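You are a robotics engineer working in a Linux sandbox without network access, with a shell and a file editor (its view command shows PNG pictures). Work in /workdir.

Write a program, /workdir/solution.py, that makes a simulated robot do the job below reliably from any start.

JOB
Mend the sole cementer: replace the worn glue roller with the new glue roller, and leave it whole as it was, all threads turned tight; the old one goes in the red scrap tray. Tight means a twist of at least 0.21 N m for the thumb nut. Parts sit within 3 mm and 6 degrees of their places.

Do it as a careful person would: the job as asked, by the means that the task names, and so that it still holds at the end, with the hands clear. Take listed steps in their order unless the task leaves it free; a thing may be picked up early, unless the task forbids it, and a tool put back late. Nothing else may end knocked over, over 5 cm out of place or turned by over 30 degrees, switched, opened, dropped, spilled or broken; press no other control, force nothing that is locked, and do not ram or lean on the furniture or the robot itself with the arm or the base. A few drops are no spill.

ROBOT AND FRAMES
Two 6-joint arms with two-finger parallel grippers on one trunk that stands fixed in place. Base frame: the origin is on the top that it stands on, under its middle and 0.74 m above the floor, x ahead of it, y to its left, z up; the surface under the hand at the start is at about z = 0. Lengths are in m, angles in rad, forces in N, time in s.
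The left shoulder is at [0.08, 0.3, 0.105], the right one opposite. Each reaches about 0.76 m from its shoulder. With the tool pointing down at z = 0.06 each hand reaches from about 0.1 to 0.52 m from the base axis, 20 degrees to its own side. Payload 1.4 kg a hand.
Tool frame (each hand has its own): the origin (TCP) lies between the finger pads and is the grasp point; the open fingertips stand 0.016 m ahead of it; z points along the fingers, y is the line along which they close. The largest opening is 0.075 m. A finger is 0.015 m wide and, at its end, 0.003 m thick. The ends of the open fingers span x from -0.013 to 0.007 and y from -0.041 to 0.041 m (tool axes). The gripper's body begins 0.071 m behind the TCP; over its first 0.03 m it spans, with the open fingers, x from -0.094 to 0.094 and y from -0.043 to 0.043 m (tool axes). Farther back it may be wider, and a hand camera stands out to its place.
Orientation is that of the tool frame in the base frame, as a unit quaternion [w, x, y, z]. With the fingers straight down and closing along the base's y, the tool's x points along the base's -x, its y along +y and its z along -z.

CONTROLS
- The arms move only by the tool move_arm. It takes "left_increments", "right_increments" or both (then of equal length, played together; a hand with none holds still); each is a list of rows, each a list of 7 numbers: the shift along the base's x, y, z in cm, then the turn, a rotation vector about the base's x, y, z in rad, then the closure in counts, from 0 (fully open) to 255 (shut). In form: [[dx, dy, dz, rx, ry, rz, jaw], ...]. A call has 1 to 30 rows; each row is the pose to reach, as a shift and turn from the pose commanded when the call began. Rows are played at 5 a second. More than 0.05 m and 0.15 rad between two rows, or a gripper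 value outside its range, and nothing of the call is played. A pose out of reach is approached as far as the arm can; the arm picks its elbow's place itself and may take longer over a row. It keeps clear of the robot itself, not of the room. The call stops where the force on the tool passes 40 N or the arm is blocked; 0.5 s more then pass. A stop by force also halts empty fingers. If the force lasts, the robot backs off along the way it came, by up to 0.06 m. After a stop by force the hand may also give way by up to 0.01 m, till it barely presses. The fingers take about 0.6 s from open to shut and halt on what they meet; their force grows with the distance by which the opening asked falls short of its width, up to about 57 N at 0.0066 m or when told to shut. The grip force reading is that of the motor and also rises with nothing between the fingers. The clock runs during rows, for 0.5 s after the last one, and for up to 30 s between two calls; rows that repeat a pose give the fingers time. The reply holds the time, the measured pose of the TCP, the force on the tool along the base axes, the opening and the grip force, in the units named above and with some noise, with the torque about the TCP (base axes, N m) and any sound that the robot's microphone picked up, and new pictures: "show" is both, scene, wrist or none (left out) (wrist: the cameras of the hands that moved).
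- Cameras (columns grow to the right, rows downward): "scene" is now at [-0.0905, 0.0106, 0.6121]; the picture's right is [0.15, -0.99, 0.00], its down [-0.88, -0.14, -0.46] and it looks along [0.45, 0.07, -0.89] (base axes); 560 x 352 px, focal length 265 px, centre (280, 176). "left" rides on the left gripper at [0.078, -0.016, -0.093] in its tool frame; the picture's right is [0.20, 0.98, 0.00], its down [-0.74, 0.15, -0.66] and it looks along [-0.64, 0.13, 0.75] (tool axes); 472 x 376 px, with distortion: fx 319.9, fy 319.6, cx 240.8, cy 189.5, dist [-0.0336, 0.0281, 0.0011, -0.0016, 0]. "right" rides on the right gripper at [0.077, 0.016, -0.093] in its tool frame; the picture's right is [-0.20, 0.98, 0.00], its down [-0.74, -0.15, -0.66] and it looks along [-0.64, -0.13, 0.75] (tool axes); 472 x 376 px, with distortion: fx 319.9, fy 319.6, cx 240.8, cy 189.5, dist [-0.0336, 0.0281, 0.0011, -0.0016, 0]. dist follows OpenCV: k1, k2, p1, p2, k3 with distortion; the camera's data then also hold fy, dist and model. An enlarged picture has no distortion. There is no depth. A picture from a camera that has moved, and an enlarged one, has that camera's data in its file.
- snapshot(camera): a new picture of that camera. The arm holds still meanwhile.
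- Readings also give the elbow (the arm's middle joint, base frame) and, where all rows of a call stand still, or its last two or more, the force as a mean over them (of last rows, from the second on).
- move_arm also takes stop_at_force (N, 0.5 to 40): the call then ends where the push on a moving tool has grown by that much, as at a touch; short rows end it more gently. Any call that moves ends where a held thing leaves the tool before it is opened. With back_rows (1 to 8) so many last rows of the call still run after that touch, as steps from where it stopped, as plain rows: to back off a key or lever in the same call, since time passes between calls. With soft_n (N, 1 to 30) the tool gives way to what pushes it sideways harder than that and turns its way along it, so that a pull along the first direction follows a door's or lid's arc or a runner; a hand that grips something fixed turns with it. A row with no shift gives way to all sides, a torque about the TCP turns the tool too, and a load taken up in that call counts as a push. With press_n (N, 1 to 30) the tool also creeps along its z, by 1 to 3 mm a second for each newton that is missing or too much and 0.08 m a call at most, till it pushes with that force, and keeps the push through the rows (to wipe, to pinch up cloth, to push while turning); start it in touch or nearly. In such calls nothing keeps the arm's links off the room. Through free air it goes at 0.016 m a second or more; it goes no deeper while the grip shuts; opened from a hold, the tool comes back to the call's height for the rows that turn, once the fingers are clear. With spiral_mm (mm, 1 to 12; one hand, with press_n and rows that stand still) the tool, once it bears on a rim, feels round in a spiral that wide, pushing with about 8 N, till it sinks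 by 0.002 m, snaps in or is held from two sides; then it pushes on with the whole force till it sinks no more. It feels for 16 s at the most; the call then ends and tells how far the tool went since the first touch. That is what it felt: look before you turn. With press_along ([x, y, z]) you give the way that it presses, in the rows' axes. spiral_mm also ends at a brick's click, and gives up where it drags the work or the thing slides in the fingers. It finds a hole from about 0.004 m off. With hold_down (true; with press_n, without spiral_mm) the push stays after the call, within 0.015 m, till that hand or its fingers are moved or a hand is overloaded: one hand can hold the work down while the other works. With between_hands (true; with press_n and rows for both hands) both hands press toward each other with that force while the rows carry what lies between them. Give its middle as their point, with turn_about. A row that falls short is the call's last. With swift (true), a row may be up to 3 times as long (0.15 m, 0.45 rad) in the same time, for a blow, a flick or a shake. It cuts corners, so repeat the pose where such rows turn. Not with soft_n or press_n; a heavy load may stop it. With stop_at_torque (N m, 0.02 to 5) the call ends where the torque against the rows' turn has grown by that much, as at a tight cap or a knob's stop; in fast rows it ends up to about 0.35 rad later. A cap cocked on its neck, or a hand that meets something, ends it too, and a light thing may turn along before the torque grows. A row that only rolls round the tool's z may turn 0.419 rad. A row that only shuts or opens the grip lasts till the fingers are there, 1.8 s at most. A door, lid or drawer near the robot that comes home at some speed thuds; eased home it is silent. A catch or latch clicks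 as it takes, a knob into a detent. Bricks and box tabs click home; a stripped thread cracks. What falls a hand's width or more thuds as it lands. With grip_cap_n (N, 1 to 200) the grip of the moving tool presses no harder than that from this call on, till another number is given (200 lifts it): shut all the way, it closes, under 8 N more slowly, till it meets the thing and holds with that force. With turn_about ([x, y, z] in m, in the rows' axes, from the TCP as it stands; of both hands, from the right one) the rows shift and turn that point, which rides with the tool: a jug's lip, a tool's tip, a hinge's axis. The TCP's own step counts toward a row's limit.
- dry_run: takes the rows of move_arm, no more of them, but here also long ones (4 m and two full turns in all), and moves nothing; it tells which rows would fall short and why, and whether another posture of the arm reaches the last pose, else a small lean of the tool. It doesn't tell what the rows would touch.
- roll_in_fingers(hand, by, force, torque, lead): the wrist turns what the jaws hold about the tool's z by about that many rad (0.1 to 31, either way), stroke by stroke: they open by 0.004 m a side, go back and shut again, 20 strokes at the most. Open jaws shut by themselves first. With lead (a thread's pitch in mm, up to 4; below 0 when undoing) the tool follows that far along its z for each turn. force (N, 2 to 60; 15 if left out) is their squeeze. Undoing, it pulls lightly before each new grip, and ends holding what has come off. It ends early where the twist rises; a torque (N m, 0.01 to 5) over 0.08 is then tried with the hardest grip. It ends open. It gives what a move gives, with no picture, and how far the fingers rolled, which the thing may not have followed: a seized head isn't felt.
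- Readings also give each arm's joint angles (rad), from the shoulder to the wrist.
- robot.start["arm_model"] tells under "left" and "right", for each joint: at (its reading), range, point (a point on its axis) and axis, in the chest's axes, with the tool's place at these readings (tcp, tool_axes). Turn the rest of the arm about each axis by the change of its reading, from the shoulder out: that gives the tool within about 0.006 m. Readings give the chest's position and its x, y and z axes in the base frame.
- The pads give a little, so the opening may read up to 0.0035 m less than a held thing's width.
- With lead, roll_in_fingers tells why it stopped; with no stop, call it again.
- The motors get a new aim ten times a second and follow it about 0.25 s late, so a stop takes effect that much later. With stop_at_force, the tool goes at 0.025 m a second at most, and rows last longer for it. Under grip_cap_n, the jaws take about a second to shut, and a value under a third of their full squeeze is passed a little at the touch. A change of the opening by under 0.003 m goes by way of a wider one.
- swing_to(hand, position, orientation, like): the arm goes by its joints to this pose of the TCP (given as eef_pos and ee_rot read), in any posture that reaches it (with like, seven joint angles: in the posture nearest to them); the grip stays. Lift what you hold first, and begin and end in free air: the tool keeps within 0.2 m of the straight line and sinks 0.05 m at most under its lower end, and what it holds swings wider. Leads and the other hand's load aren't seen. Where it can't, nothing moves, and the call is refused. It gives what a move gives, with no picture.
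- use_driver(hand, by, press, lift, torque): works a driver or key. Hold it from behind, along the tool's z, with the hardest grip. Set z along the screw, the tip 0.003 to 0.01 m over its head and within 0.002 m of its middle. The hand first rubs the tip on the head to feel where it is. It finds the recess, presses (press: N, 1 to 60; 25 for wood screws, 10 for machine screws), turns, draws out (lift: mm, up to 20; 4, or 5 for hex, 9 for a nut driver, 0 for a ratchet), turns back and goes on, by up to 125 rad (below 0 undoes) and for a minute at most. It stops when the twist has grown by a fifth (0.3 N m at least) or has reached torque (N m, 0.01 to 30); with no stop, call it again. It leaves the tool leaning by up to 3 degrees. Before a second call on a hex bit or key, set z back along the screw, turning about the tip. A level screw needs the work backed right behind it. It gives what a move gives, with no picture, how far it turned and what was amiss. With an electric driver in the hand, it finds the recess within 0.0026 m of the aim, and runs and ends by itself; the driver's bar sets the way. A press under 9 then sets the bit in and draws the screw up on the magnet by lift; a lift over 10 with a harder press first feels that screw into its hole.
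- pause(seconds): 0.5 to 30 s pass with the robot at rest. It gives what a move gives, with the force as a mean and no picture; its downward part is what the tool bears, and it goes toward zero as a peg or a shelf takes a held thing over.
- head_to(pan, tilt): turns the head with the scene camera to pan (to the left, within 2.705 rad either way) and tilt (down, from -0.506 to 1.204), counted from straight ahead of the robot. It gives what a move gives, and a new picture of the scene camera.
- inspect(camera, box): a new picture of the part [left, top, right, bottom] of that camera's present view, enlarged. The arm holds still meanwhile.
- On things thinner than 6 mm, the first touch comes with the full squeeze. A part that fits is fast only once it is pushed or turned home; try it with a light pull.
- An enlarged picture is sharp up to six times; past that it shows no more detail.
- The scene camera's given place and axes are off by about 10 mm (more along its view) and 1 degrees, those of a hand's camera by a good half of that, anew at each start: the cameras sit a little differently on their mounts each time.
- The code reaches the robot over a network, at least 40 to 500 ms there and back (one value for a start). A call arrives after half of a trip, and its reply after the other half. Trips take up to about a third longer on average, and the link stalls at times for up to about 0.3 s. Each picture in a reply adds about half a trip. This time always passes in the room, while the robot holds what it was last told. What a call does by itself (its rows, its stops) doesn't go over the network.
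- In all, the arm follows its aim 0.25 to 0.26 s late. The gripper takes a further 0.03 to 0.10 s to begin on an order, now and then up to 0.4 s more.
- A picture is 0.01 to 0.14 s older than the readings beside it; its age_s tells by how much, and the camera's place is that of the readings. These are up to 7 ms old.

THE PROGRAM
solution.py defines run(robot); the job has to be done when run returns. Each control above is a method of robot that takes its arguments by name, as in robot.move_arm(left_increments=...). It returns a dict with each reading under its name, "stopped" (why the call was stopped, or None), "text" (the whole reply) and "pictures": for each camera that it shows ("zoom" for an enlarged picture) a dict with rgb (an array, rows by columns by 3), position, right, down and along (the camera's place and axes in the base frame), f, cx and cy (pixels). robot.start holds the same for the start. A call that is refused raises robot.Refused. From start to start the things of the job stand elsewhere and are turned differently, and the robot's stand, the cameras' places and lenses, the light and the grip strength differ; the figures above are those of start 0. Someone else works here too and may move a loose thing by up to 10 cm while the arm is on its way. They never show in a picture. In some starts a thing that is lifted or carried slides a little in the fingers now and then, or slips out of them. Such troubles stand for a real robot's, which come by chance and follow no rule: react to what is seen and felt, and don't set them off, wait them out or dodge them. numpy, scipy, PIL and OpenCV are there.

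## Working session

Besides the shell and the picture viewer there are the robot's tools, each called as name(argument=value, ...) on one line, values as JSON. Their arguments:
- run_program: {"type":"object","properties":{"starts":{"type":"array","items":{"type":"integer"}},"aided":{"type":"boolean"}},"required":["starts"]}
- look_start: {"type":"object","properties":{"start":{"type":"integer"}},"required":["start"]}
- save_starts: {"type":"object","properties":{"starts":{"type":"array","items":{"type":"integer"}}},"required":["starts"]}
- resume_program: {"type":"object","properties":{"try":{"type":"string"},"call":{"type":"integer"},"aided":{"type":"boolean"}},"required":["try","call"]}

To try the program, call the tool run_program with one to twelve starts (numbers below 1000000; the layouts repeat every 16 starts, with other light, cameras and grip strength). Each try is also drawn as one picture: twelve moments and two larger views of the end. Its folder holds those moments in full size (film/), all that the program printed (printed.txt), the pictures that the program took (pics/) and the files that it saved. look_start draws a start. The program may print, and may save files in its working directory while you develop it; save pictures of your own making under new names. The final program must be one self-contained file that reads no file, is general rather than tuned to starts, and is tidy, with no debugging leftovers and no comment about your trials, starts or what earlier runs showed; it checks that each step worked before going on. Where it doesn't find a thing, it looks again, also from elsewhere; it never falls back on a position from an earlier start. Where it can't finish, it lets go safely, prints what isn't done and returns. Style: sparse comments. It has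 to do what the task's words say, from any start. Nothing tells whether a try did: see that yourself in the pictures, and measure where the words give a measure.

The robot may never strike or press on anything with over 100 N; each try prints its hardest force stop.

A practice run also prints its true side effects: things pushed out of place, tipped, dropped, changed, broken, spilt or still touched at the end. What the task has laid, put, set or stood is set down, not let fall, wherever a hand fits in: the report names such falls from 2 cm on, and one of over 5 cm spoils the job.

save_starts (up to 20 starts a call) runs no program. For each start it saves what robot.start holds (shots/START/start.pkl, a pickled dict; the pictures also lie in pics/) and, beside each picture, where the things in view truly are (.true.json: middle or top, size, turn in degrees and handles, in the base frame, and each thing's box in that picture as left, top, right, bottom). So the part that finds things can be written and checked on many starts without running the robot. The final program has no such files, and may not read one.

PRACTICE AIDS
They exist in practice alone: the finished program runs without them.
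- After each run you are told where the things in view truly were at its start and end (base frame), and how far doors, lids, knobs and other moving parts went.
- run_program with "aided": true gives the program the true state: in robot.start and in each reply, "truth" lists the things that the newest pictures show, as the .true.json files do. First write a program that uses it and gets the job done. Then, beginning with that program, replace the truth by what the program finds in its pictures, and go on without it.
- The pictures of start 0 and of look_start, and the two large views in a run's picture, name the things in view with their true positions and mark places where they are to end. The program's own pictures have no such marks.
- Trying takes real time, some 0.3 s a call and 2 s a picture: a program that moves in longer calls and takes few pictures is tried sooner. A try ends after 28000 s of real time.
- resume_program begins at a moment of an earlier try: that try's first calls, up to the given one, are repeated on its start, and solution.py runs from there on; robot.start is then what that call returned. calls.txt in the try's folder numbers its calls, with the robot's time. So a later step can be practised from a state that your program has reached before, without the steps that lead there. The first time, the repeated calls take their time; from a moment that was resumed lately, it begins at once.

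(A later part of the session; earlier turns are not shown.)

```bash
cd /workdir && cat src/a_geom.py src/b_model.py
```

```text
"""Replace the glue roller of the sole cementer.

Solid models of the machine and its parts are fitted to the edges in the
pictures. That gives where the parts are, how they sit in the fingers and how
far the arms' readings are off.
"""
from collections import Counter, namedtuple
from contextlib import suppress
from functools import lru_cache
from itertools import product

import cv2
import numpy as np
from scipy.linalg import block_diag
from scipy.ndimage import maximum_filter1d
from scipy.spatial.transform import Rotation

MM = 1e-3
DEG = np.pi / 180
X, Y, Z = np.eye(3)
SIDES = (1, -1)
CUBE = np.array(list(product(SIDES, repeat=3)))
GAMMA = 2.2
RNG = np.random.default_rng(0)


class Trouble(Exception):
    """A step did not work out."""


# ---------------------------------------------------------------- poses

def turn(vector):
    return Rotation.from_rotvec(vector).as_matrix()


def rotvec(matrix):
    return Rotation.from_matrix(matrix).as_rotvec()


def angle(a, b):
    return np.arctan2(norm(np.cross(a, b)), a @ b)


def swing(a, b, short=0.0):
    """The least turn that takes one direction to another, or stops short of it by an angle."""
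    return turn(unit(np.cross(a, b) + 1e-7 * X) * max(angle(a, b) - short, 0))


def pose(position=(0, 0, 0), rotation=np.eye(3)):
    T = np.eye(4)
    T[:3, :3], T[:3, 3] = rotation, position
    return T


def inv(T):
    return pose(-T[:3, :3].T @ T[:3, 3], T[:3, :3].T)


def apply(T, points):
    return np.asarray(points) @ T[:3, :3].T + T[:3, 3]


def shifted(T, shift):
    return pose(T[:3, 3] + shift, T[:3, :3])


def spun(T, vector):
    return T @ pose(rotation=turn(vector))


def nudged(T, step):
    """T shifted and turned about its own origin, along the outer axes."""
    return pose(T[:3, 3] + step[:3], turn(step[3:]) @ T[:3, :3])


def gap(A, B):
    """The step that nudges B to A."""
    return np.r_[A[:3, 3] - B[:3, 3], rotvec(A[:3, :3] @ B[:3, :3].T)]


def between(A, B, pace, arc):
    step = gap(B, A)
    count = int(max(norm(step[:3]) / pace, norm(step[3:]) / arc)) + 1
    return [nudged(A, step * k / count) for k in range(1, count + 1)]


def norm(v):
    return np.linalg.norm(v, axis=-1)


def unit(v):
    return v / (norm(v)[..., None] + 1e-12)


def spread(mm, degrees):
    return np.r_[np.ones(3) * mm * MM, np.ones(3) * degrees * DEG]


def yaw_of(T):
    return np.arctan2(T[1, 0] - T[0, 1], T[0, 0] + T[1, 1])


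# ---------------------------------------------------------------- solids

class Box:
    """A box given by its spans in mm."""

    def __init__(self, colour, x, y, z, bevel=0.0, traced=True):
        spans = np.sort([x, y, z]) * MM
        self.colour, self.bevel, self.traced = colour, bevel * MM, traced
        self.centre, self.half = spans.mean(1), np.ptp(spans, axis=1) / 2

    def hit(self, eye, rays):
        rays = np.where(abs(rays) < 1e-9, 1e-9, rays)
        middle, reach = (self.centre - eye) / rays, abs((self.half - 0.3 * self.bevel) / rays)
        near, far = (middle - reach).max(1), (middle + reach).min(1)
        normals = -np.eye(3)[(middle - reach).argmax(1)] * np.sign(rays)
        return np.where((near < far) & (near > 0), near, np.inf), normals

    def edges(self, eye, pitch):
        """Yield points, tangents and outward directions of the edges that face the eye."""
        for axis in range(3):
            along, a, b = np.roll(np.eye(3), -axis, axis=0)
            for m, n in ((a, b), (a, -b), (-a, b), (-a, -b)):
                middle = self.centre + (m + n) * self.half
                facing = int((eye - middle) @ m > 0) + int((eye - middle) @ n > 0)
                if facing == 0 or (facing == 2 and self.bevel):
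                    continue
                out = unit(np.cross(along, eye - middle))
                out = out if out @ (m + n) > 0 else -out
                middle = middle + self.bevel * (out - m - n)
                yield middle + np.outer(stations(self.half[axis] - self.bevel, pitch), along), along, out

    def corners(self):
        return self.centre + self.half * CUBE

    def surface(self, pitch):
        return self.centre + self.half * shell(self.half, pitch)


class Rod:
    """A cylinder along one axis, in mm: its span on that axis and its place on the other two."""

    def __init__(self, colour, axis, span, radius, at=(0, 0), traced=True):
        self.colour, self.radius, self.traced = colour, radius * MM, traced
        self.along, self.a, self.b = np.roll(np.eye(3), -axis, axis=0)
        self.centre = np.insert(np.array(at, float), axis, np.mean(span)) * MM
        self.half = np.ptp(span) / 2 * MM

    def hit(self, eye, rays):
        eye = eye - self.centre
        height, climb = eye @ self.along, rays @ self.along
        flat_eye, flat = eye - height * self.along, rays - np.outer(climb, self.along)
        climb = np.where(abs(climb) < 1e-9, 1e-9, climb)
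        a, b = (flat ** 2).sum(1) + 1e-12, flat @ flat_eye
        square = b * b - a * (flat_eye @ flat_eye - self.radius ** 2)
        root = np.sqrt(np.maximum(square, 0))
        side, cap = (-b - root) / a, -height / climb - abs(self.half / climb)
        near, far = np.maximum(side, cap), np.minimum((-b + root) / a, cap + 2 * abs(self.half / climb))
        normals = np.where((side > cap)[:, None], unit(flat_eye + flat * side[:, None]),
                           -np.outer(np.sign(climb), self.along))
        return np.where((square > 0) & (near < far) & (near > 0), near, np.inf), normals

    def ring(self, count):
        angles = np.arange(count) * 2 * np.pi / count
        return np.outer(np.cos(angles), self.a) + np.outer(np.sin(angles), self.b)

    def edges(self, eye, pitch):
        radial = self.ring(max(10, int(2 * np.pi * self.radius / pitch)))
        for cap in (self.along, -self.along):
            points = self.centre + cap * self.half + radial * self.radius
            seen = ((eye - points) @ cap > 0) | (((eye - points) * radial).sum(1) > 0)
            yield points[seen], np.cross(self.along, radial[seen]), radial[seen] + cap
        flat = (eye - self.centre) * (1 - self.along)
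        if norm(flat) > self.radius and self.half > pitch / 2:
            cos = self.radius / norm(flat)
            for sin in np.sqrt(1 - cos * cos) * np.array([1, -1]):
                out = cos * unit(flat) + sin * np.cross(self.along, unit(flat))
                line = np.outer(stations(self.half, pitch), self.along)
                yield self.centre + out * self.radius + line, self.along, out

    def corners(self):
        rim = self.centre + self.ring(16) * self.radius
        return np.r_[rim + self.along * self.half, rim - self.along * self.half]

    def surface(self, pitch):
        half = np.where(self.along, self.half, self.radius)
        grid = shell(half, pitch)
        flat = grid * (1 - self.along)
        return self.centre + half * (grid * self.along + unit(flat) * abs(flat).max(1, keepdims=True))


class Outline:
    """A bare silhouette in mm, which hides nothing."""

    traced = True

    def __init__(self, colour, points):
        self.colour, self.points = colour, np.array(points) * MM
        self.centre = (self.points[0] + self.points[-1] + self.points[len(points) // 2]) / 3

    def hit(self, eye, rays):
        return np.full(len(rays), np.inf), rays

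    def edges(self, eye, pitch):
        first = self.points[0]
        sense = np.sign(np.cross(self.points[1] - first, eye - first) @ (first - self.centre))
        for a, b in zip(self.points, self.points[1:]):
            line = np.outer(stations(norm(b - a) / 2, pitch / 2), unit(b - a))
            yield (a + b) / 2 + line, unit(b - a), sense * unit(np.cross(b - a, eye - a))


def stations(half, pitch):
    count = max(1, int(2 * half / pitch))
    return ((np.arange(count) + 0.5) / count * 2 - 1) * half


def shell(half, pitch):
    """A grid on the faces of the unit cube, as fine as a box of these half sizes needs."""
    grid = np.stack(np.meshgrid(*(np.linspace(-1, 1, int(2 * h / pitch) + 2) for h in half)), -1).reshape(-1, 3)
    return grid[abs(grid).max(1) == 1]


class Relief:
    """The height of some parts over the table, grown sideways by a margin."""

    CELL, CORNER, SIZE = 0.002, (-0.3, -0.7), np.array([550, 700])

    def __init__(self, parts, margin=CELL):
        heights = np.zeros(self.SIZE, np.float32)
        for part in parts:
            points = apply(part.T, part.surface)
            np.maximum.at(heights, self.cells(points), points[:, 2].astype(np.float32))
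        size = 2 * round(margin / self.CELL) + 1
        self.heights = cv2.dilate(heights, cv2.getStructuringElement(cv2.MORPH_ELLIPSE, (size, size)))

    def cells(self, points):
        index = np.clip(np.rint((points[..., :2] - self.CORNER) / self.CELL), 0, self.SIZE - 1).astype(int)
        return index[..., 0], index[..., 1]

    def under(self, points):
        return self.heights[self.cells(points)]

    def headroom(self, points):
        return (points[..., 2] - self.under(points)).min(-1)


# ---------------------------------------------------------------- the things, in mm

COLOURS = dict(wood=(140, 98, 58), green=(62, 112, 82), plate=(190, 187, 182), black=(38, 37, 36),
               steel=(135, 130, 125), brass=(130, 85, 12), blue=(58, 92, 118), orange=(225, 95, 28),
               worn=(105, 78, 40), beech=(165, 120, 70), red=(180, 28, 22), paper=(200, 190, 172))

# The machine's origin is on the table under the rollers' middle; y runs along them to the motor.
FRAME = [Box("green", (-60, 135), (-105, 145), (0, 12), bevel=2.5),
         Box("plate", (-57, -39), (-50, 50), (12, 12.3)),
         Box("blue", (15.5, 56), (89, 136), (12, 58.7), bevel=3),
         Rod("blue", 0, (56, 111), 20, (113.3, 36.3)),
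         Box("steel", (-34, 34), (-58, 58), (12, 25), bevel=3, traced=False),
         *[Rod("steel", 2, (12, 14.5), 4.6, (x, y)) for x in (-48.8, 124) for y in (-93.7, 133.8)],
         *[Box("green", (i * 12.5, i * 36), (j * 60, j * 72), (12, 118)) for i in SIDES for j in SIDES],
         *[Box("green", (i * 8.5, i * 12.5), (j * 60, j * 72), (12, 64)) for i in SIDES for j in SIDES],
         *[Box("green", (-8.5, 8.5), (j * 60, j * 72), (12, 44)) for j in SIDES],
         *[Rod("plate", 2, (118, 136.6), 3.9, (24 * j, 66 * j)) for j in SIDES]]
PLATE = [Box("plate", (-36, 36), (-82, 82), (-14, -6)), Box("black", (-7, 7), (-25, 25), (-8, 14), bevel=3)]
NUT = [Rod("black", 2, (-3, 7.5), 14.8), Rod("black", 2, (-7.5, -3), 8, traced=False)]
BLOCK = [Box("brass", (-26, 26), (-31, -25.3), (-30, -11.3)),
         Box("brass", (-11.6, 11.6), (-25.3, -11), (-30, -8.3)),
         Box("brass", (-16.8, 16.8), (-11, -7.8), (-30, -13.3)),
         Box("brass", (-1.5, 1.5), (-7.8, 18.5), (-30, -20.5)),
         Box("brass", (-1.5, 1.5), (18.5, 31), (-30, 30))]
PRESSURE_ROLLER = [Rod("plate", 1, (-52.3, 52.3), 17), Rod("plate", 1, (-59, 59), 14), Rod("plate", 1, (-75, 75), 12)]
TRAY = [Box("red", (-52, 52), (-107, 107), (0, 4), traced=False),
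        *[Box("red", (i * 52, i * 55), (-110, 110), (0, 35), bevel=1) for i in SIDES],
        *[Box("red", (-55, 55), (j * 107, j * 110), (0, 35), bevel=1) for j in SIDES]]
CRADLE = [Box("beech", (-24, 24), (-85, 85), (0, 5), traced=False),
          *[Box("beech", (-13, 13), (j * 64, j * 69), (5, 22), traced=False) for j in SIDES],
          *[Box("beech", (i * 13, i * 20), (j * 60, j * 71), (5, 37), traced=False) for i in SIDES for j in SIDES]]
LEAFLET = [Box("paper", (-163, 140), (-210, 210), (-1, 0)), Box("green", (-133, -66), (-190, -103), (0, 0.3))]
STAND = [Rod("black", 2, (0, 40), 50),
         *[Box("black", (24, 96), (j * 200, j * 400), (0, 12)) for j in SIDES],
         *[Rod("black", 2, (0, 160), 50, (60, j * 300)) for j in SIDES]]


def glue_roller(colour):
    return [Rod(colour, 1, (-50, 50), 22), Rod("steel", 1, (-58.5, 58.5), 11), Rod("steel", 1, (-75, 75), 8),
            Rod("brass", 1, (75, 83), 10.3)]


# A finger's silhouette as the hand camera sees it, in tool axes with y from the pad outward.
FINGER = np.array([(-52.8, 2.0, -37), (-34.3, 1.0, -15), (-20.8, 0.2, 1), (-12.4, -0.1, 9), (-5.5, -0.4, 15),
                   (5.6, -0.7, 14.7), (5.6, 1.0, 14.7), (6.5, 2.0, 13), (5.0, 4.7, 5), (5.0, 6.3, -5),
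                   (5.4, 7.8, -13), (5.2, 11.4, -21), (5.2, 17.2, -35)])


def fingers(width, points=FINGER):
    return [(points + [0, width / 2 / MM, 0]) * [1, side, 1] for side in SIDES]


def hand(width, hollow=True):
    """Boxes round the fingers, the gripper's body and the camera; width in mm."""
    boxes = [Box("black", (-98, 9), (-max(width / 2 + 30, 45), max(width / 2 + 30, 45)), (-150, -60)),
             Box("black", (60, 95), (-32, 32), (-122, -82))]
    levels = [16, 13, 9, 5, 0, -6, -13, -21, -29, -37, -45, -52, -56, -60]
    for front, back in zip(levels, levels[1:]):
        length = np.interp(back, (-60, -52, -37, -15, 1, 9, 16), (98, 75, 53, 34, 21, 13, 5))
        thick = np.interp(back, (-60, -35, -13, 5, 16), (28, 17.5, 8, 4.7, 2))
        boxes += [Box("black", (-length, 7), (j * width / 2 * hollow, j * (width / 2 + thick)), (front, back))
                  for j in SIDES]
    return boxes


@lru_cache(maxsize=None)
def hand_surface(width, hollow=True):
    return np.vstack([box.surface(0.006) for box in hand(width, hollow)])


@lru_cache(maxsize=None)
def hand_corners(width):
    return np.vstack([box.corners() for box in hand(width)])


def hand_down(heading, lean):
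    """Tool axes with the camera facing along heading and the fingers leaning that way too."""
    return turn(Z * heading) @ turn(-Y * lean) @ np.diag([-1.0, 1.0, -1.0])


# The tool's pose in a part's frame, the part's thickness between the pads and their opening round it in mm.
Grip = namedtuple("Grip", "tool width opening")


class Thing:
    """Something on the bench, at the pose T once it has been found."""

    axis = None         # the axis that it is round about
    twofold = False     # whether it looks the same after a half turn
    lies = (-Z,)        # its directions that can point down at rest, by their distance from upright
    wobble = 1.5        # by how many degrees it may be off these
    riders = ()         # the parts that sit in it when it is looked for

    def __init__(self, name, shape, marks=(), **traits):
        """marks are its patches of colour: name, middle and size in mm."""
        self.name, self.shape, self.marks = name, shape, marks
        self.corners = np.vstack([solid.corners() for solid in shape])
        self.surface = np.vstack([solid.surface(0.003) for solid in shape])
        self.sample = RNG.permutation(self.surface)[:300]
        self.T = self.last = None
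        self.seated = False
        vars(self).update(traits)

    def attitudes(self):
        return self.lies

    def bodies(self, T):
        return [(self.shape, T)] + [(shape, T @ seat) for shape, seat in self.riders]

    def lose(self):
        self.T, self.last, self.seated = None, self.last if self.T is None else self.T, False

    def resting(self, T, floor=0.0):
        return shifted(T, Z * (floor - apply(T, self.corners)[:, 2].min()))

    def aligned(self, T, like):
        """T spun about the thing's own axis to come nearest to another pose."""
        if self.axis is None:
            return T
        return pose(T[:3, 3], swing(like[:3, :3] @ self.axis, T[:3, :3] @ self.axis) @ like[:3, :3])

    def spins(self, T):
        if self.axis is None:
            return [T]
        return [spun(T, self.axis * degrees * DEG) for degrees in sorted(range(-165, 181, 15), key=abs)]


class Part(Thing):
    """A part that an arm takes from its seat in the machine's frame to a spot beside it, and back."""

    pinches = ()        # where it can be held: point, closing direction and thickness; the usual one first
    pad = (-4, 0, 8)    # the point of the tool that goes there
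    lean = 20           # of the hand in the usual grip, in degrees
    gates = ()          # heights above its seat at which it enters something narrow
    weight, wobble = 0.0, 5

    def __init__(self, name, shape, marks, arm, seat, spot, side=None):
        super().__init__(name, shape, marks)
        self.arm, self.seat, self.spot = arm, seat, np.array(spot) * MM
        self.centroid = np.mean([solid.centre for solid in shape[:3]], axis=0)
        self.usual = self.grip(self.pinches[0], side or arm.side, self.lean)
        self.held = self.gripped = None

    def attitudes(self):
        axes = [X] if self.axis is not None else [X, Y]
        return [*self.lies, *(turn(axis * side * degrees * DEG) @ -Z
                              for degrees, axis, side in product((17, 34, 51, 68), axes, SIDES))]

    def grip(self, pinch, side, lean, spare=18):
        point, across, width = pinch
        R = swing(X, across) @ hand_down(-side * np.pi / 2, lean * DEG)
        return Grip(pose((point - R @ self.pad) * MM, R), width, min(width + spare, 75))

    def grips(self, spare):
        return [self.grip(*choice, spare) for choice in product(self.pinches, SIDES, range(-180, 180, 4))]

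    def judge(self, misfit):
        self.seated = norm(misfit[:3]) < 0.0025 and norm(misfit[3:]) < 4.5 * DEG


class Nut(Part):
    axis, lies = Z, (-Z, Y, -Y, Z)
    pinches = [((0, 0, z), X, 29.5) for z in (1, 3, -2)]
    pad, lean, gates = (0, 0, 11), 10, (0.011,)
    PITCH, THREAD = 1.25 * MM, 7.5 * MM
    slack, tight, wrench = 0.0, False, None

    def __init__(self, arm, spot):
        seat = pose((0.024 * arm.side, 0.066 * arm.side, 0.1335))
        super().__init__("thumb nut", NUT, [("black", (0, 0, 2), 28)], arm, seat, spot)

    def judge(self, misfit):
        """A nut counts as seated anywhere on its stud; slack is how far up."""
        self.seated = norm(misfit[:2]) < 0.003 and -0.003 < misfit[2] < 0.009 and norm(misfit[3:]) < 10 * DEG
        self.slack = np.clip(misfit[2], 0, self.THREAD)
        self.tight = self.tight and self.seated and self.slack < 0.0025


class Plate(Part):
    twofold = True
    pinches = [((0, y, 4), X, 14) for y in (0, 14, -14)]
    pad, lean, gates, weight = (-3, 0, 10), 10, (0.019,), 2.0

    def __init__(self, arm, spot):
        super().__init__("bridge plate", PLATE, [("plate", (0, 0, -8), 100)], arm, pose(Z * 0.132), spot)


class Block(Part):
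    lies = unit(np.array([-Z, -Y, (0, -0.64, 0.77), (0.92, 0.4, 0), (-0.92, 0.4, 0)]))
    pinches = [*[((0, 25, z), X, 3) for z in (13, 24, -8)], *[((0, y, -17), X, 52) for y in (-16, -28)],
               *[((x, -19.4, -14), Y, 23) for x in (17, -17)], *[((x, -17, -19), Z, 22) for x in (12, -12)]]
    pad, gates, weight = (-3, 0, 3), (0.054,), 1.2

    def __init__(self, arm, spot):
        seat = pose((0, 0.084 * arm.side, 0.094), np.diag([arm.side, arm.side, 1]))
        super().__init__("gap block", BLOCK, [("brass", (0, -18, -17), 35)], arm, seat, spot, side=1)


class PressureRoller(Part):
    axis, twofold = Y, True
    pinches = [((0, y, 0), X, 34) for y in (0, 15, -15, 30, -30)]
    gates, weight = (0.028,), 4.3

    def __init__(self, arm, spot):
        super().__init__("pressure roller", PRESSURE_ROLLER, [("steel", (0, 0, 0), 60)], arm, pose(Z * 0.098), spot)


class GlueRoller(Part):
    axis = Y
    pinches = [((0, y, 0), X, 44) for y in (0, 15, -15, 30, -30)]
    gates, weight = (0.074, 0.020), 3.9

    def __init__(self, state, arm, spot):
        marks = dict(new=[("orange", (0, 0, 0), 68)],
                     worn=[("brass", (0, 79, 0), 14), ("steel", (0, -63, 0), 19), ("steel", (0, 63, 0), 19)])
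        shape = glue_roller("orange" if state == "new" else "worn")
        super().__init__(f"{state} glue roller", shape, marks[state], arm, pose(Z * 0.052), spot)
```

```bash
cd /workdir && cat src/c_vision.py
```

```text
# ---------------------------------------------------------------- pictures

def tint(rgb):
    """Brightness and two hue channels, nearly independent of the exposure in their differences."""
    rgb = np.asarray(rgb, np.float32) + 12
    total = rgb.sum(-1)
    r, g, b = np.moveaxis(rgb, -1, 0) / total
    return np.stack([0.3 * np.log(total), 1.8 * (r - g), 0.8 * (r + g - 2 * b)], -1)


class View:
    """An undistorted picture with the pose of its camera."""

    def __init__(self, picture):
        self.f = picture["f"]
        self.centre = np.array([picture["cx"], picture["cy"]]) - 0.5
        rgb = np.ascontiguousarray(picture["rgb"], np.uint8)
        self.size = np.array(rgb.shape[1::-1])
        if picture.get("dist") is not None:
            lens, plain = (np.array([[self.f, 0, self.centre[0]], [0, fy, self.centre[1]], [0, 0, 1]])
                           for fy in (picture["fy"], self.f))
            maps = cv2.initUndistortRectifyMap(lens, np.array(picture["dist"], float), None, plain,
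                                               rgb.shape[1::-1], cv2.CV_32FC1)
            rgb = cv2.remap(rgb, *maps, cv2.INTER_CUBIC, borderMode=cv2.BORDER_REPLICATE)
        self.rgb = 255 * cv2.GaussianBlur((rgb.astype(np.float32) / 255) ** GAMMA, (0, 0), 0.7) ** (1 / GAMMA)
        self.tint = tint(cv2.GaussianBlur(self.rgb, (0, 0), 0.7))
        axes = np.column_stack([picture[k] for k in ("right", "down", "along")])
        self.read = pose(picture["position"], turn(rotvec(axes)))
        self.T = self.read
        self.hidden = np.zeros(rgb.shape[:2], np.uint8)

    @property
    def eye(self):
        return self.T[:3, 3]

    def project(self, points):
        local = apply(inv(self.T), points)
        return local[..., :2] / np.maximum(local[..., 2:], 0.01) * self.f + self.centre

    def rays(self, pixels):
        flat = (np.atleast_2d(pixels) - self.centre) / self.f
        return unit(np.c_[flat, np.ones(len(flat))]) @ self.T[:3, :3].T

    def on_plane(self, pixels, height):
        rays = self.rays(pixels)
        return self.eye + rays * ((height - self.eye[2]) / np.minimum(rays[:, 2:], -1e-3))

    def shows(self, pixels):
        inside = ((pixels > 4) & (pixels < self.size - 5)).all(-1)
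        return inside & (self.lookup(self.hidden, pixels) == 0)

    def lookup(self, image, pixels):
        index = np.clip(np.rint(pixels), 0, self.size - 1).astype(int)
        return image[index[..., 1], index[..., 0]]

    def cover(self, clouds, grow=0):
        """A mask of the convex hulls of some clouds of points, grown by so many pixels."""
        mask = np.zeros_like(self.hidden)
        for points in clouds:
            cv2.fillConvexPoly(mask, cv2.convexHull(np.clip(self.project(points), -2e4, 2e4).astype(np.int32)), 1)
        return cv2.dilate(mask, np.ones((2 * grow + 1, 2 * grow + 1)))


def cast(view, pixels, bodies):
    """Depth, normal, tint and solid number of what each pixel should show."""
    rays = view.rays(pixels)
    depth = np.full(len(rays), 9.0)
    normals = np.tile(Z, (len(rays), 1))
    tints = np.tile(tint(COLOURS["wood"]), (len(rays), 1))
    which = np.full(len(rays), -1)
    solids = [(solid, T) for shape, T in bodies for solid in shape]
    for number, (solid, T) in enumerate(solids):
        near, normal = solid.hit((view.eye - T[:3, 3]) @ T[:3, :3], rays @ T[:3, :3])
        front = near < depth
        if front.any():
            depth[front], normals[front] = near[front], normal[front] @ T[:3, :3].T
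            tints[front], which[front] = tint(COLOURS[solid.colour]), number
    return depth, normals, tints, which


class Trace:
    """The edges of some bodies that a view should show, with the step in tint expected across each."""

    def __init__(self, view, bodies, others=(), pitch=6):
        self.view = view
        rows = [np.zeros((0, 10))]
        solids = [(solid, T) for shape, T in bodies for solid in shape]
        for number, (solid, T) in enumerate(solids):
            if solid.traced:
                R = T[:3, :3]
                eye = (view.eye - T[:3, 3]) @ R
                for points, along, out in solid.edges(eye, pitch * norm(eye - solid.centre) / view.f):
                    ones = np.ones((len(points), 1))
                    rows.append(np.hstack([apply(T, points), ones * along @ R.T, ones * out @ R.T, ones * number]))
        rows = np.vstack(rows)
        rows = rows[view.shows(view.project(rows[:, :3]))]
        points, number = rows[:, :3], rows[:, 9].astype(int)
        pixels = view.project(points)
        across = unit(view.project(points + 1e-4 * rows[:, 3:6]) - pixels)[:, ::-1] * [1, -1]
        outward = ((view.project(points + 1e-4 * rows[:, 6:9]) - pixels) * across).sum(1)
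        across *= np.where(outward < 0, -1, 1)[:, None]
        sides = cast(view, np.r_[pixels - 1.5 * across, pixels + 1.5 * across], [*bodies, *others])
        depth, normals, tints, which = (np.array(np.split(values, 2)) for values in sides)
        distance = norm(points - view.eye)
        slack = 0.002 + 8 * distance / view.f
        step = tints[1] - tint([COLOURS[solid.colour] for solid, _ in solids])[number]
        bare = np.array([isinstance(solid, Outline) for solid, _ in solids])[number]
        flush = (norm(step) < 0.01) & ((normals[0] * normals[1]).sum(1) > 0.9)
        keep = (bare | (which[0] == number)) & ((depth[1] > distance - slack) | (which[1] == number)) & ~flush
        self.points, self.pixels, self.across = points[keep], pixels[keep], across[keep]
        self.step, self.solid = unit(step[keep]).astype(np.float32), number[keep]
        self.weight = np.clip(0.4 + 2 * norm(step[keep]), 0, 1)

    def flow(self, frame):
        """How the pixels move when the bodies shift along and turn about the axes of a frame."""
        R, local = frame[:3, :3], apply(inv(frame), self.points)
        moves = [R @ axis for axis in np.eye(3)] + [np.cross(axis, local) @ R.T for axis in np.eye(3)]
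        return np.stack([self.view.project(self.points + 1e-5 * move) - self.pixels for move in moves], -1) / 1e-5

    @staticmethod
    def response(change, step):
        return np.maximum((change * step).sum(-1), 0.4 * norm(change))

    def scores(self, frame, motions, reach):
        some = RNG.permutation(len(self.points))[:260]
        pixels = self.pixels[some] + np.moveaxis(self.flow(frame)[some] @ motions.T, -1, 0)
        outer, inner = (self.view.lookup(self.view.tint, pixels + side * reach * self.across[some]) for side in (1, -1))
        strength = self.response(outer - inner, self.step[some])
        return (strength / (strength + 0.12)) @ self.weight[some]

    def measure(self, reach):
        """Offset in pixels of the nearest fitting edge in the picture, and how clear it is."""
        if not len(self.points):
            return np.zeros(0), np.zeros(0)
        offsets = np.arange(-reach - 3, reach + 4)
        line = self.pixels[:, None] + offsets[:, None] * self.across[:, None]
        along = self.across[:, None, ::-1] * [1, -1]
        profile = sum(cv2.remap(self.view.rgb, (line + k * along).astype(np.float32), None, cv2.INTER_LINEAR,
                                borderMode=cv2.BORDER_REPLICATE) for k in (-1.5, 0, 1.5)) / 3
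        light = 255 * (profile / 255) ** GAMMA
        slope = norm(light[:, 2:] - light[:, :-2])
        tints = tint(profile)
        strength = self.response(tints[:, 4:] - tints[:, :-4], self.step[:, None])
        before, here, after = slope[:, :-2], slope[:, 1:-1], slope[:, 2:]
        exact = offsets[2:-2] + np.clip(0.5 * (after - before) / (2 * here - before - after + 1e-6), -0.5, 0.5)
        clear = strength ** 2 / (strength ** 2 + 0.05 ** 2) * ((here >= before) & (here > after))
        best = (clear * np.sqrt(strength) * np.exp(-(exact / reach) ** 2)).argmax(1)
        rows = np.arange(len(best))
        return exact[rows, best], clear[rows, best]


class Fit:
    """The rigid motion of some bodies that lays their edges on those in the views.

    doubt (spreads or a covariance) tells how far they may shift along and turn about the axes of frame.
    """

    def __init__(self, views, bodies, frame, doubt, others=(), search=True):
        self.views, self.bodies, self.frame, self.others = views, bodies, frame, others
        self.prior = np.linalg.inv(doubt if doubt.ndim == 2 else np.diag(doubt ** 2))
        starts = self.search() if search else [np.zeros(6)]
        results = [self.refine(start) for start in starts]
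        _, self.step, self.covariance, self.count, self.expected = max(results, key=lambda result: result[0])
        self.match = self.count / (self.expected + 3)
        self.motion = self.motion_of(self.step)

    def motion_of(self, step):
        return self.frame @ pose(step[:3], turn(step[3:])) @ inv(self.frame)

    def traces(self, step):
        bodies = [(shape, self.motion_of(step) @ T) for shape, T in self.bodies]
        return [Trace(view, bodies, self.others) for view in self.views], self.frame @ pose(step[:3])

    def search(self):
        """A few distinct good guesses, from random tries at ever finer scales."""
        elite = np.zeros((1, 6))
        for stage, reach in enumerate((8, 5, 3, 2)):
            traces, frame = self.traces(elite[0])
            traces = [trace for trace in traces if len(trace.points)]
            if not traces:
                return elite[:1]
            flow = np.vstack([np.einsum("ni,nik->nk", trace.across, trace.flow(frame)) for trace in traces])
            metric = flow.T @ flow / len(flow)
            scatter = np.linalg.inv(self.prior + (stage > 0) * 5 * metric / reach ** 2)
            tries = RNG.standard_normal((1000 if stage else 2500, 6)) @ np.linalg.cholesky(scatter).T
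            tries = np.r_[elite, tries + elite[RNG.integers(len(elite), size=len(tries))]]
            score = sum(trace.scores(frame, tries - elite[0], reach) for trace in traces)
            score = score / score.max() - 0.004 * (tries @ self.prior * tries).sum(1)
            elite = tries[np.argsort(-score)[:25]]
        starts = []
        for step in [*elite, np.zeros(6)]:
            apart = all((step - other) @ metric @ (step - other) > 9 for other in starts)
            if apart and (len(starts) < 2 or not step.any()):
                starts.append(step)
        return starts

    def refine(self, step):
        prior = self.prior
        for reach in (8, 5, 3, 3):
            traces, frame = self.traces(step)
            flow = np.vstack([np.einsum("ni,nik->nk", trace.across, trace.flow(frame)) for trace in traces])
            offset, clear = np.hstack([trace.measure(reach) for trace in traces])
            weight = np.hstack([trace.weight for trace in traces])
            change = np.zeros(6)
            for width in np.geomspace(reach * 0.7, reach * 0.3, 6):
                trust = weight * clear / (1 + ((offset - flow @ change) / width) ** 2) ** 2
                information = flow.T @ (flow * trust[:, None]) / 4 + prior
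                change = np.linalg.solve(information, flow.T @ (trust * offset) / 4 - prior @ step)
            step = step + change
        found = weight @ (clear * (abs(offset - flow @ change) < 1.5))
        merit = found / (weight.sum() + 20) - 0.004 * step @ prior @ step
        return merit, step, np.linalg.inv(information), found, weight.sum()
```

```bash
cd /workdir && cat src/d_arm.py
```

```text
# ---------------------------------------------------------------- arms

class Link:
    """The robot's controls, with the newest readings."""

    def __init__(self, robot):
        self.robot = robot
        self.readings = dict(robot.start)

    def call(self, name, **arguments):
        try:
            reply = getattr(self.robot, name)(**arguments)
        except self.robot.Refused as refusal:
            raise Trouble(f"{name} was refused: {refusal}") from refusal
        self.readings.update(reply)
        return reply


class Arm:
    """One arm, driven in world poses by way of what its camera has shown about its readings."""

    STICTION = np.array([0.28, 0.47, 0.47, 0.35, 0.35, 0.33]) * DEG
    STIFFNESS = np.array([80, 80, 80, 10, 10, 10])
    OPEN = 0.075

    def __init__(self, link, name):
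        self.link, self.name, self.side = link, name, 1 if name == "left" else -1
        model = link.readings["arm_model"][name]
        self.used = norm(np.array(model["axis"])) > 0.5
        self.axes, self.points, self.zero, self.limits = (np.array(model[key], float)[self.used]
                                                          for key in ("axis", "point", "at", "range"))
        self.chest = pose(link.readings["chest position"])
        self.shoulder = apply(self.chest, self.points[0])
        self.flange = pose(model["tcp"], turn(rotvec(np.array(model["tool_axes"]).T)))
        self.q = self.aim = self.solve(self.read_pose(), self.zero)
        self.bias = np.zeros(6)
        self.play = np.zeros(6)
        self.travel = np.zeros(6)
        self.opening = self.OPEN
        self.sightings = []
        self.mount = None
        self.load, self.load_width = None, 0

    def reading(self, key):
        return np.array(self.link.readings[f"{self.name}_{key}"], float)

    def read_pose(self):
        return pose(self.reading("eef_pos"), Rotation.from_quat(np.roll(self.reading("ee_rot"), -1)).as_matrix())

    @property
    def width(self):
        return float(self.reading("width"))

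    @property
    def T(self):
        return nudged(self.forward(self.q)[0], self.error(self.q))

    def forward(self, q):
        T, axes, points = self.chest, [], []
        for axis, point, R in zip(unit(self.axes), self.points, turn(unit(self.axes) * (q - self.zero)[:, None])):
            axes.append(T[:3, :3] @ axis)
            points.append(apply(T, point))
            T = T @ pose(point - R @ point, R)
        T = T @ self.flange
        return T, np.c_[np.cross(axes, T[:3, 3] - points), axes].T

    def solve(self, T, q):
        for _ in range(30):
            here, J = self.forward(q)
            step = np.linalg.solve(J.T @ J + 1e-5 * np.eye(6), J.T @ gap(T, here))
            q = q + step / max(1, 2 * abs(step).max())
            if abs(step).max() < 1e-4:
                break
        return q

    def joints_for(self, T, q):
        for _ in range(3):
            q = self.solve(nudged(T, -self.error(q)), q)
        return q

    def reaches(self, T, margin=0.04):
        q = self.joints_for(T, self.zero)
        inside = (q > self.limits[:, 0] + margin) & (q < self.limits[:, 1] - margin)
        return inside.all() and norm(gap(T, nudged(self.forward(q)[0], self.error(q)))) < 0.01

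    def serves(self, point):
        """Whether a point is far enough from where the other arm rests."""
        return point[1] * self.side > -0.18

    def sweep(self, goal):
        """Poses from here to a goal as the joints would go, at an evenly changing height."""
        start, end = self.T, self.joints_for(goal, self.zero)
        count = int(max(abs(end - self.q).max() / 0.12, norm(gap(goal, start)[:3]) / 0.02)) + 2
        way = [nudged(self.forward(q)[0], self.error(q)) for q in np.linspace(self.q, end, count)]
        return [shifted(T, Z * (z - T[2, 3])) for T, z in zip(way, np.linspace(start[2, 3], goal[2, 3], count))]

    def tipped(self, T, angle):
        """T with the fingers leaning farther away from the shoulder, which lets the arm reach higher."""
        return nudged(T, np.r_[0, 0, 0, unit(np.cross(T[:3, 3] - self.shoulder, Z)) * angle])

    def limbs(self):
        """Clouds of points round the arm's links and its hand."""
        T = self.T
        joints = [self.shoulder, self.reading("elbow"), *apply(T, [(-0.045, 0, -0.25), (-0.045, 0, -0.19)])]
        ball = np.r_[unit(CUBE), np.eye(3), -np.eye(3)] * 0.06
        return [*(np.r_[a + ball, b + ball] for a, b in zip(joints, joints[1:])),
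                *(apply(T, box.corners()) for box in hand(self.width / MM))]

    def bearing(self, point):
        return np.arctan2(*(point - self.shoulder)[1::-1])

    # The error of the readings is a Gaussian process: fixed offsets of the joints, the base and the
    # camera, a part that drifts with posture, the gears' play, and a part that any motion renews.

    def state(self, q):
        T, J = self.forward(q)
        base = np.c_[np.r_[X, 0, 0, 0] * 0.01, np.r_[Y, 0, 0, 0] * 0.01, np.r_[Z, 0, 0, 0] * 0.001]
        tool = np.kron(np.eye(2), T[:3, :3]) * spread(0.7, 0.4)
        fixed = np.c_[J * 2.2 * DEG, J * self.play * 0.2 * DEG, base, tool]
        return q, self.travel + abs(q - self.q), J, fixed

    @staticmethod
    def kernel(these, those):
        (qa, ta, Ja, Fa), (qb, tb, Jb, Fb) = (map(np.array, zip(*states)) for states in (these, those))
        drift = (0.35 * DEG) ** 2 * np.exp(-0.5 * (((qa[:, None] - qb) * [1, 4, 3, 3, 2, 0.7]) ** 2).sum(-1))
        fresh = (0.15 * DEG) ** 2 * np.exp(-abs(ta[:, None] - tb) / (3 * DEG))
        blocks = np.einsum("aij,abj,bkj->aibk", Ja, drift[..., None] + fresh, Jb)
        return blocks.reshape(6 * len(qa), -1) + np.vstack(Fa) @ np.vstack(Fb).T

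    def error(self, q):
        if not self.sightings:
            return np.zeros(6)
        return self.kernel([self.state(q)], self.states) @ self.weights

    def doubt(self):
        now = [self.state(self.q)]
        if not self.sightings:
            return self.kernel(now, now)
        cross = self.kernel(now, self.states)
        return self.kernel(now, now) - cross @ self.inverse @ cross.T

    def learn(self, T, covariance):
        noise = covariance + np.diag(spread(0.15, 0.06) ** 2)
        self.sightings.append((self.state(self.q), gap(T, self.forward(self.q)[0]), noise))
        del self.sightings[8:-40]
        self.states, errors, noises = zip(*self.sightings)
        self.inverse = np.linalg.inv(self.kernel(self.states, self.states) + block_diag(*noises))
        self.weights = self.inverse @ np.concatenate(errors)

    def sag(self, q):
        """How far the joints give under the load."""
        if not self.load:
            return np.zeros(6)
        T, J = self.forward(q)
        lever = T[:3, :3] @ apply(self.load.held, self.load.centroid)
        return self.load.weight * J.T @ np.r_[Z, np.cross(lever, Z)] / self.STIFFNESS

    @property
    def lead(self):
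        return self.aim - self.q - self.bias - self.sag(self.q)

    def follow(self, path, **options):
        """Play world poses as rows. Each joint is led by as much as its friction holds it back."""
        q, lead, aims = self.q, np.clip(self.lead, -self.STICTION, self.STICTION), []
        for T in path:
            goal = self.joints_for(T, q)
            q, lead = goal, np.clip(lead + 3 * (goal - q), -self.STICTION, self.STICTION)
            aims.append(q + lead + self.bias + self.sag(q))
        return self.drive(aims, **options)

    def drive(self, aims, opening=None, touch=False, **options):
        """Send joint aims. Unless the hand may touch something, what they miss is learnt as a bias."""
        if opening is not None:
            self.opening = opening
        jaw = float(np.clip(255 * (1 - self.opening / self.OPEN), 0, 255))
        poses = [self.forward(self.aim)[0]]
        for aim in aims:
            poses += between(poses[-1], self.forward(aim)[0], 0.048, 0.4 if options.get("swift") else 0.145)
        rows = [[*map(float, gap(T, poses[0]) * [100, 100, 100, 1, 1, 1]), jaw] for T in poses[1:]]
        reply = self.link.call("move_arm", **{f"{self.name}_increments": rows}, **options)
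        q = self.solve(self.read_pose(), self.reading("joint angles")[self.used])
        self.travel = self.travel + abs(q - self.q)
        self.play = np.clip(self.play + (q - self.q) / (0.25 * DEG), -1, 1)
        self.q, self.aim = q, aims[-1]
        if reply["stopped"] or "out of reach" in reply["text"]:
            self.aim = q
        elif not touch:
            self.bias = self.bias + 0.6 * (self.lead - np.clip(self.lead, -self.STICTION, self.STICTION))
        if self.load and self.width < 0.6 * self.load_width:
            self.load.T = self.T @ self.load.held
            self.load.lose()
            name, self.load = self.load.name, None
            raise Trouble(f"the {name} slipped out of the fingers")
        return reply

    def move(self, *goals, pace=0.03, **options):
        path = [self.T]
        for goal in goals:
            path += between(path[-1], goal, pace, 0.13)
        for stretch in np.array_split(path[1:], (len(path) + 25) // 27):
            reply = self.follow(stretch, **options)
            if reply["stopped"]:
                raise Trouble(f"the {self.name} arm was stopped: {reply['stopped']}")
        return reply

    def settle(self, goal, points=((0, 0, 0),), within=1.0 * MM, tries=4):
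        """Creep until these points of the tool are at their places."""
        bias = self.bias
        for _ in range(tries):
            if norm((apply(goal, points) - apply(self.T, points)) * [1, 1, 0.6]).max() < within:
                break
            self.follow([goal])
            self.bias = np.clip(self.bias, bias - 0.5 * DEG, bias + 0.5 * DEG)

    def grip(self, opening):
        """Let the joints go slack where they are, then move the fingers."""
        return self.drive([self.q + self.bias] * 2, opening, touch=True)
```

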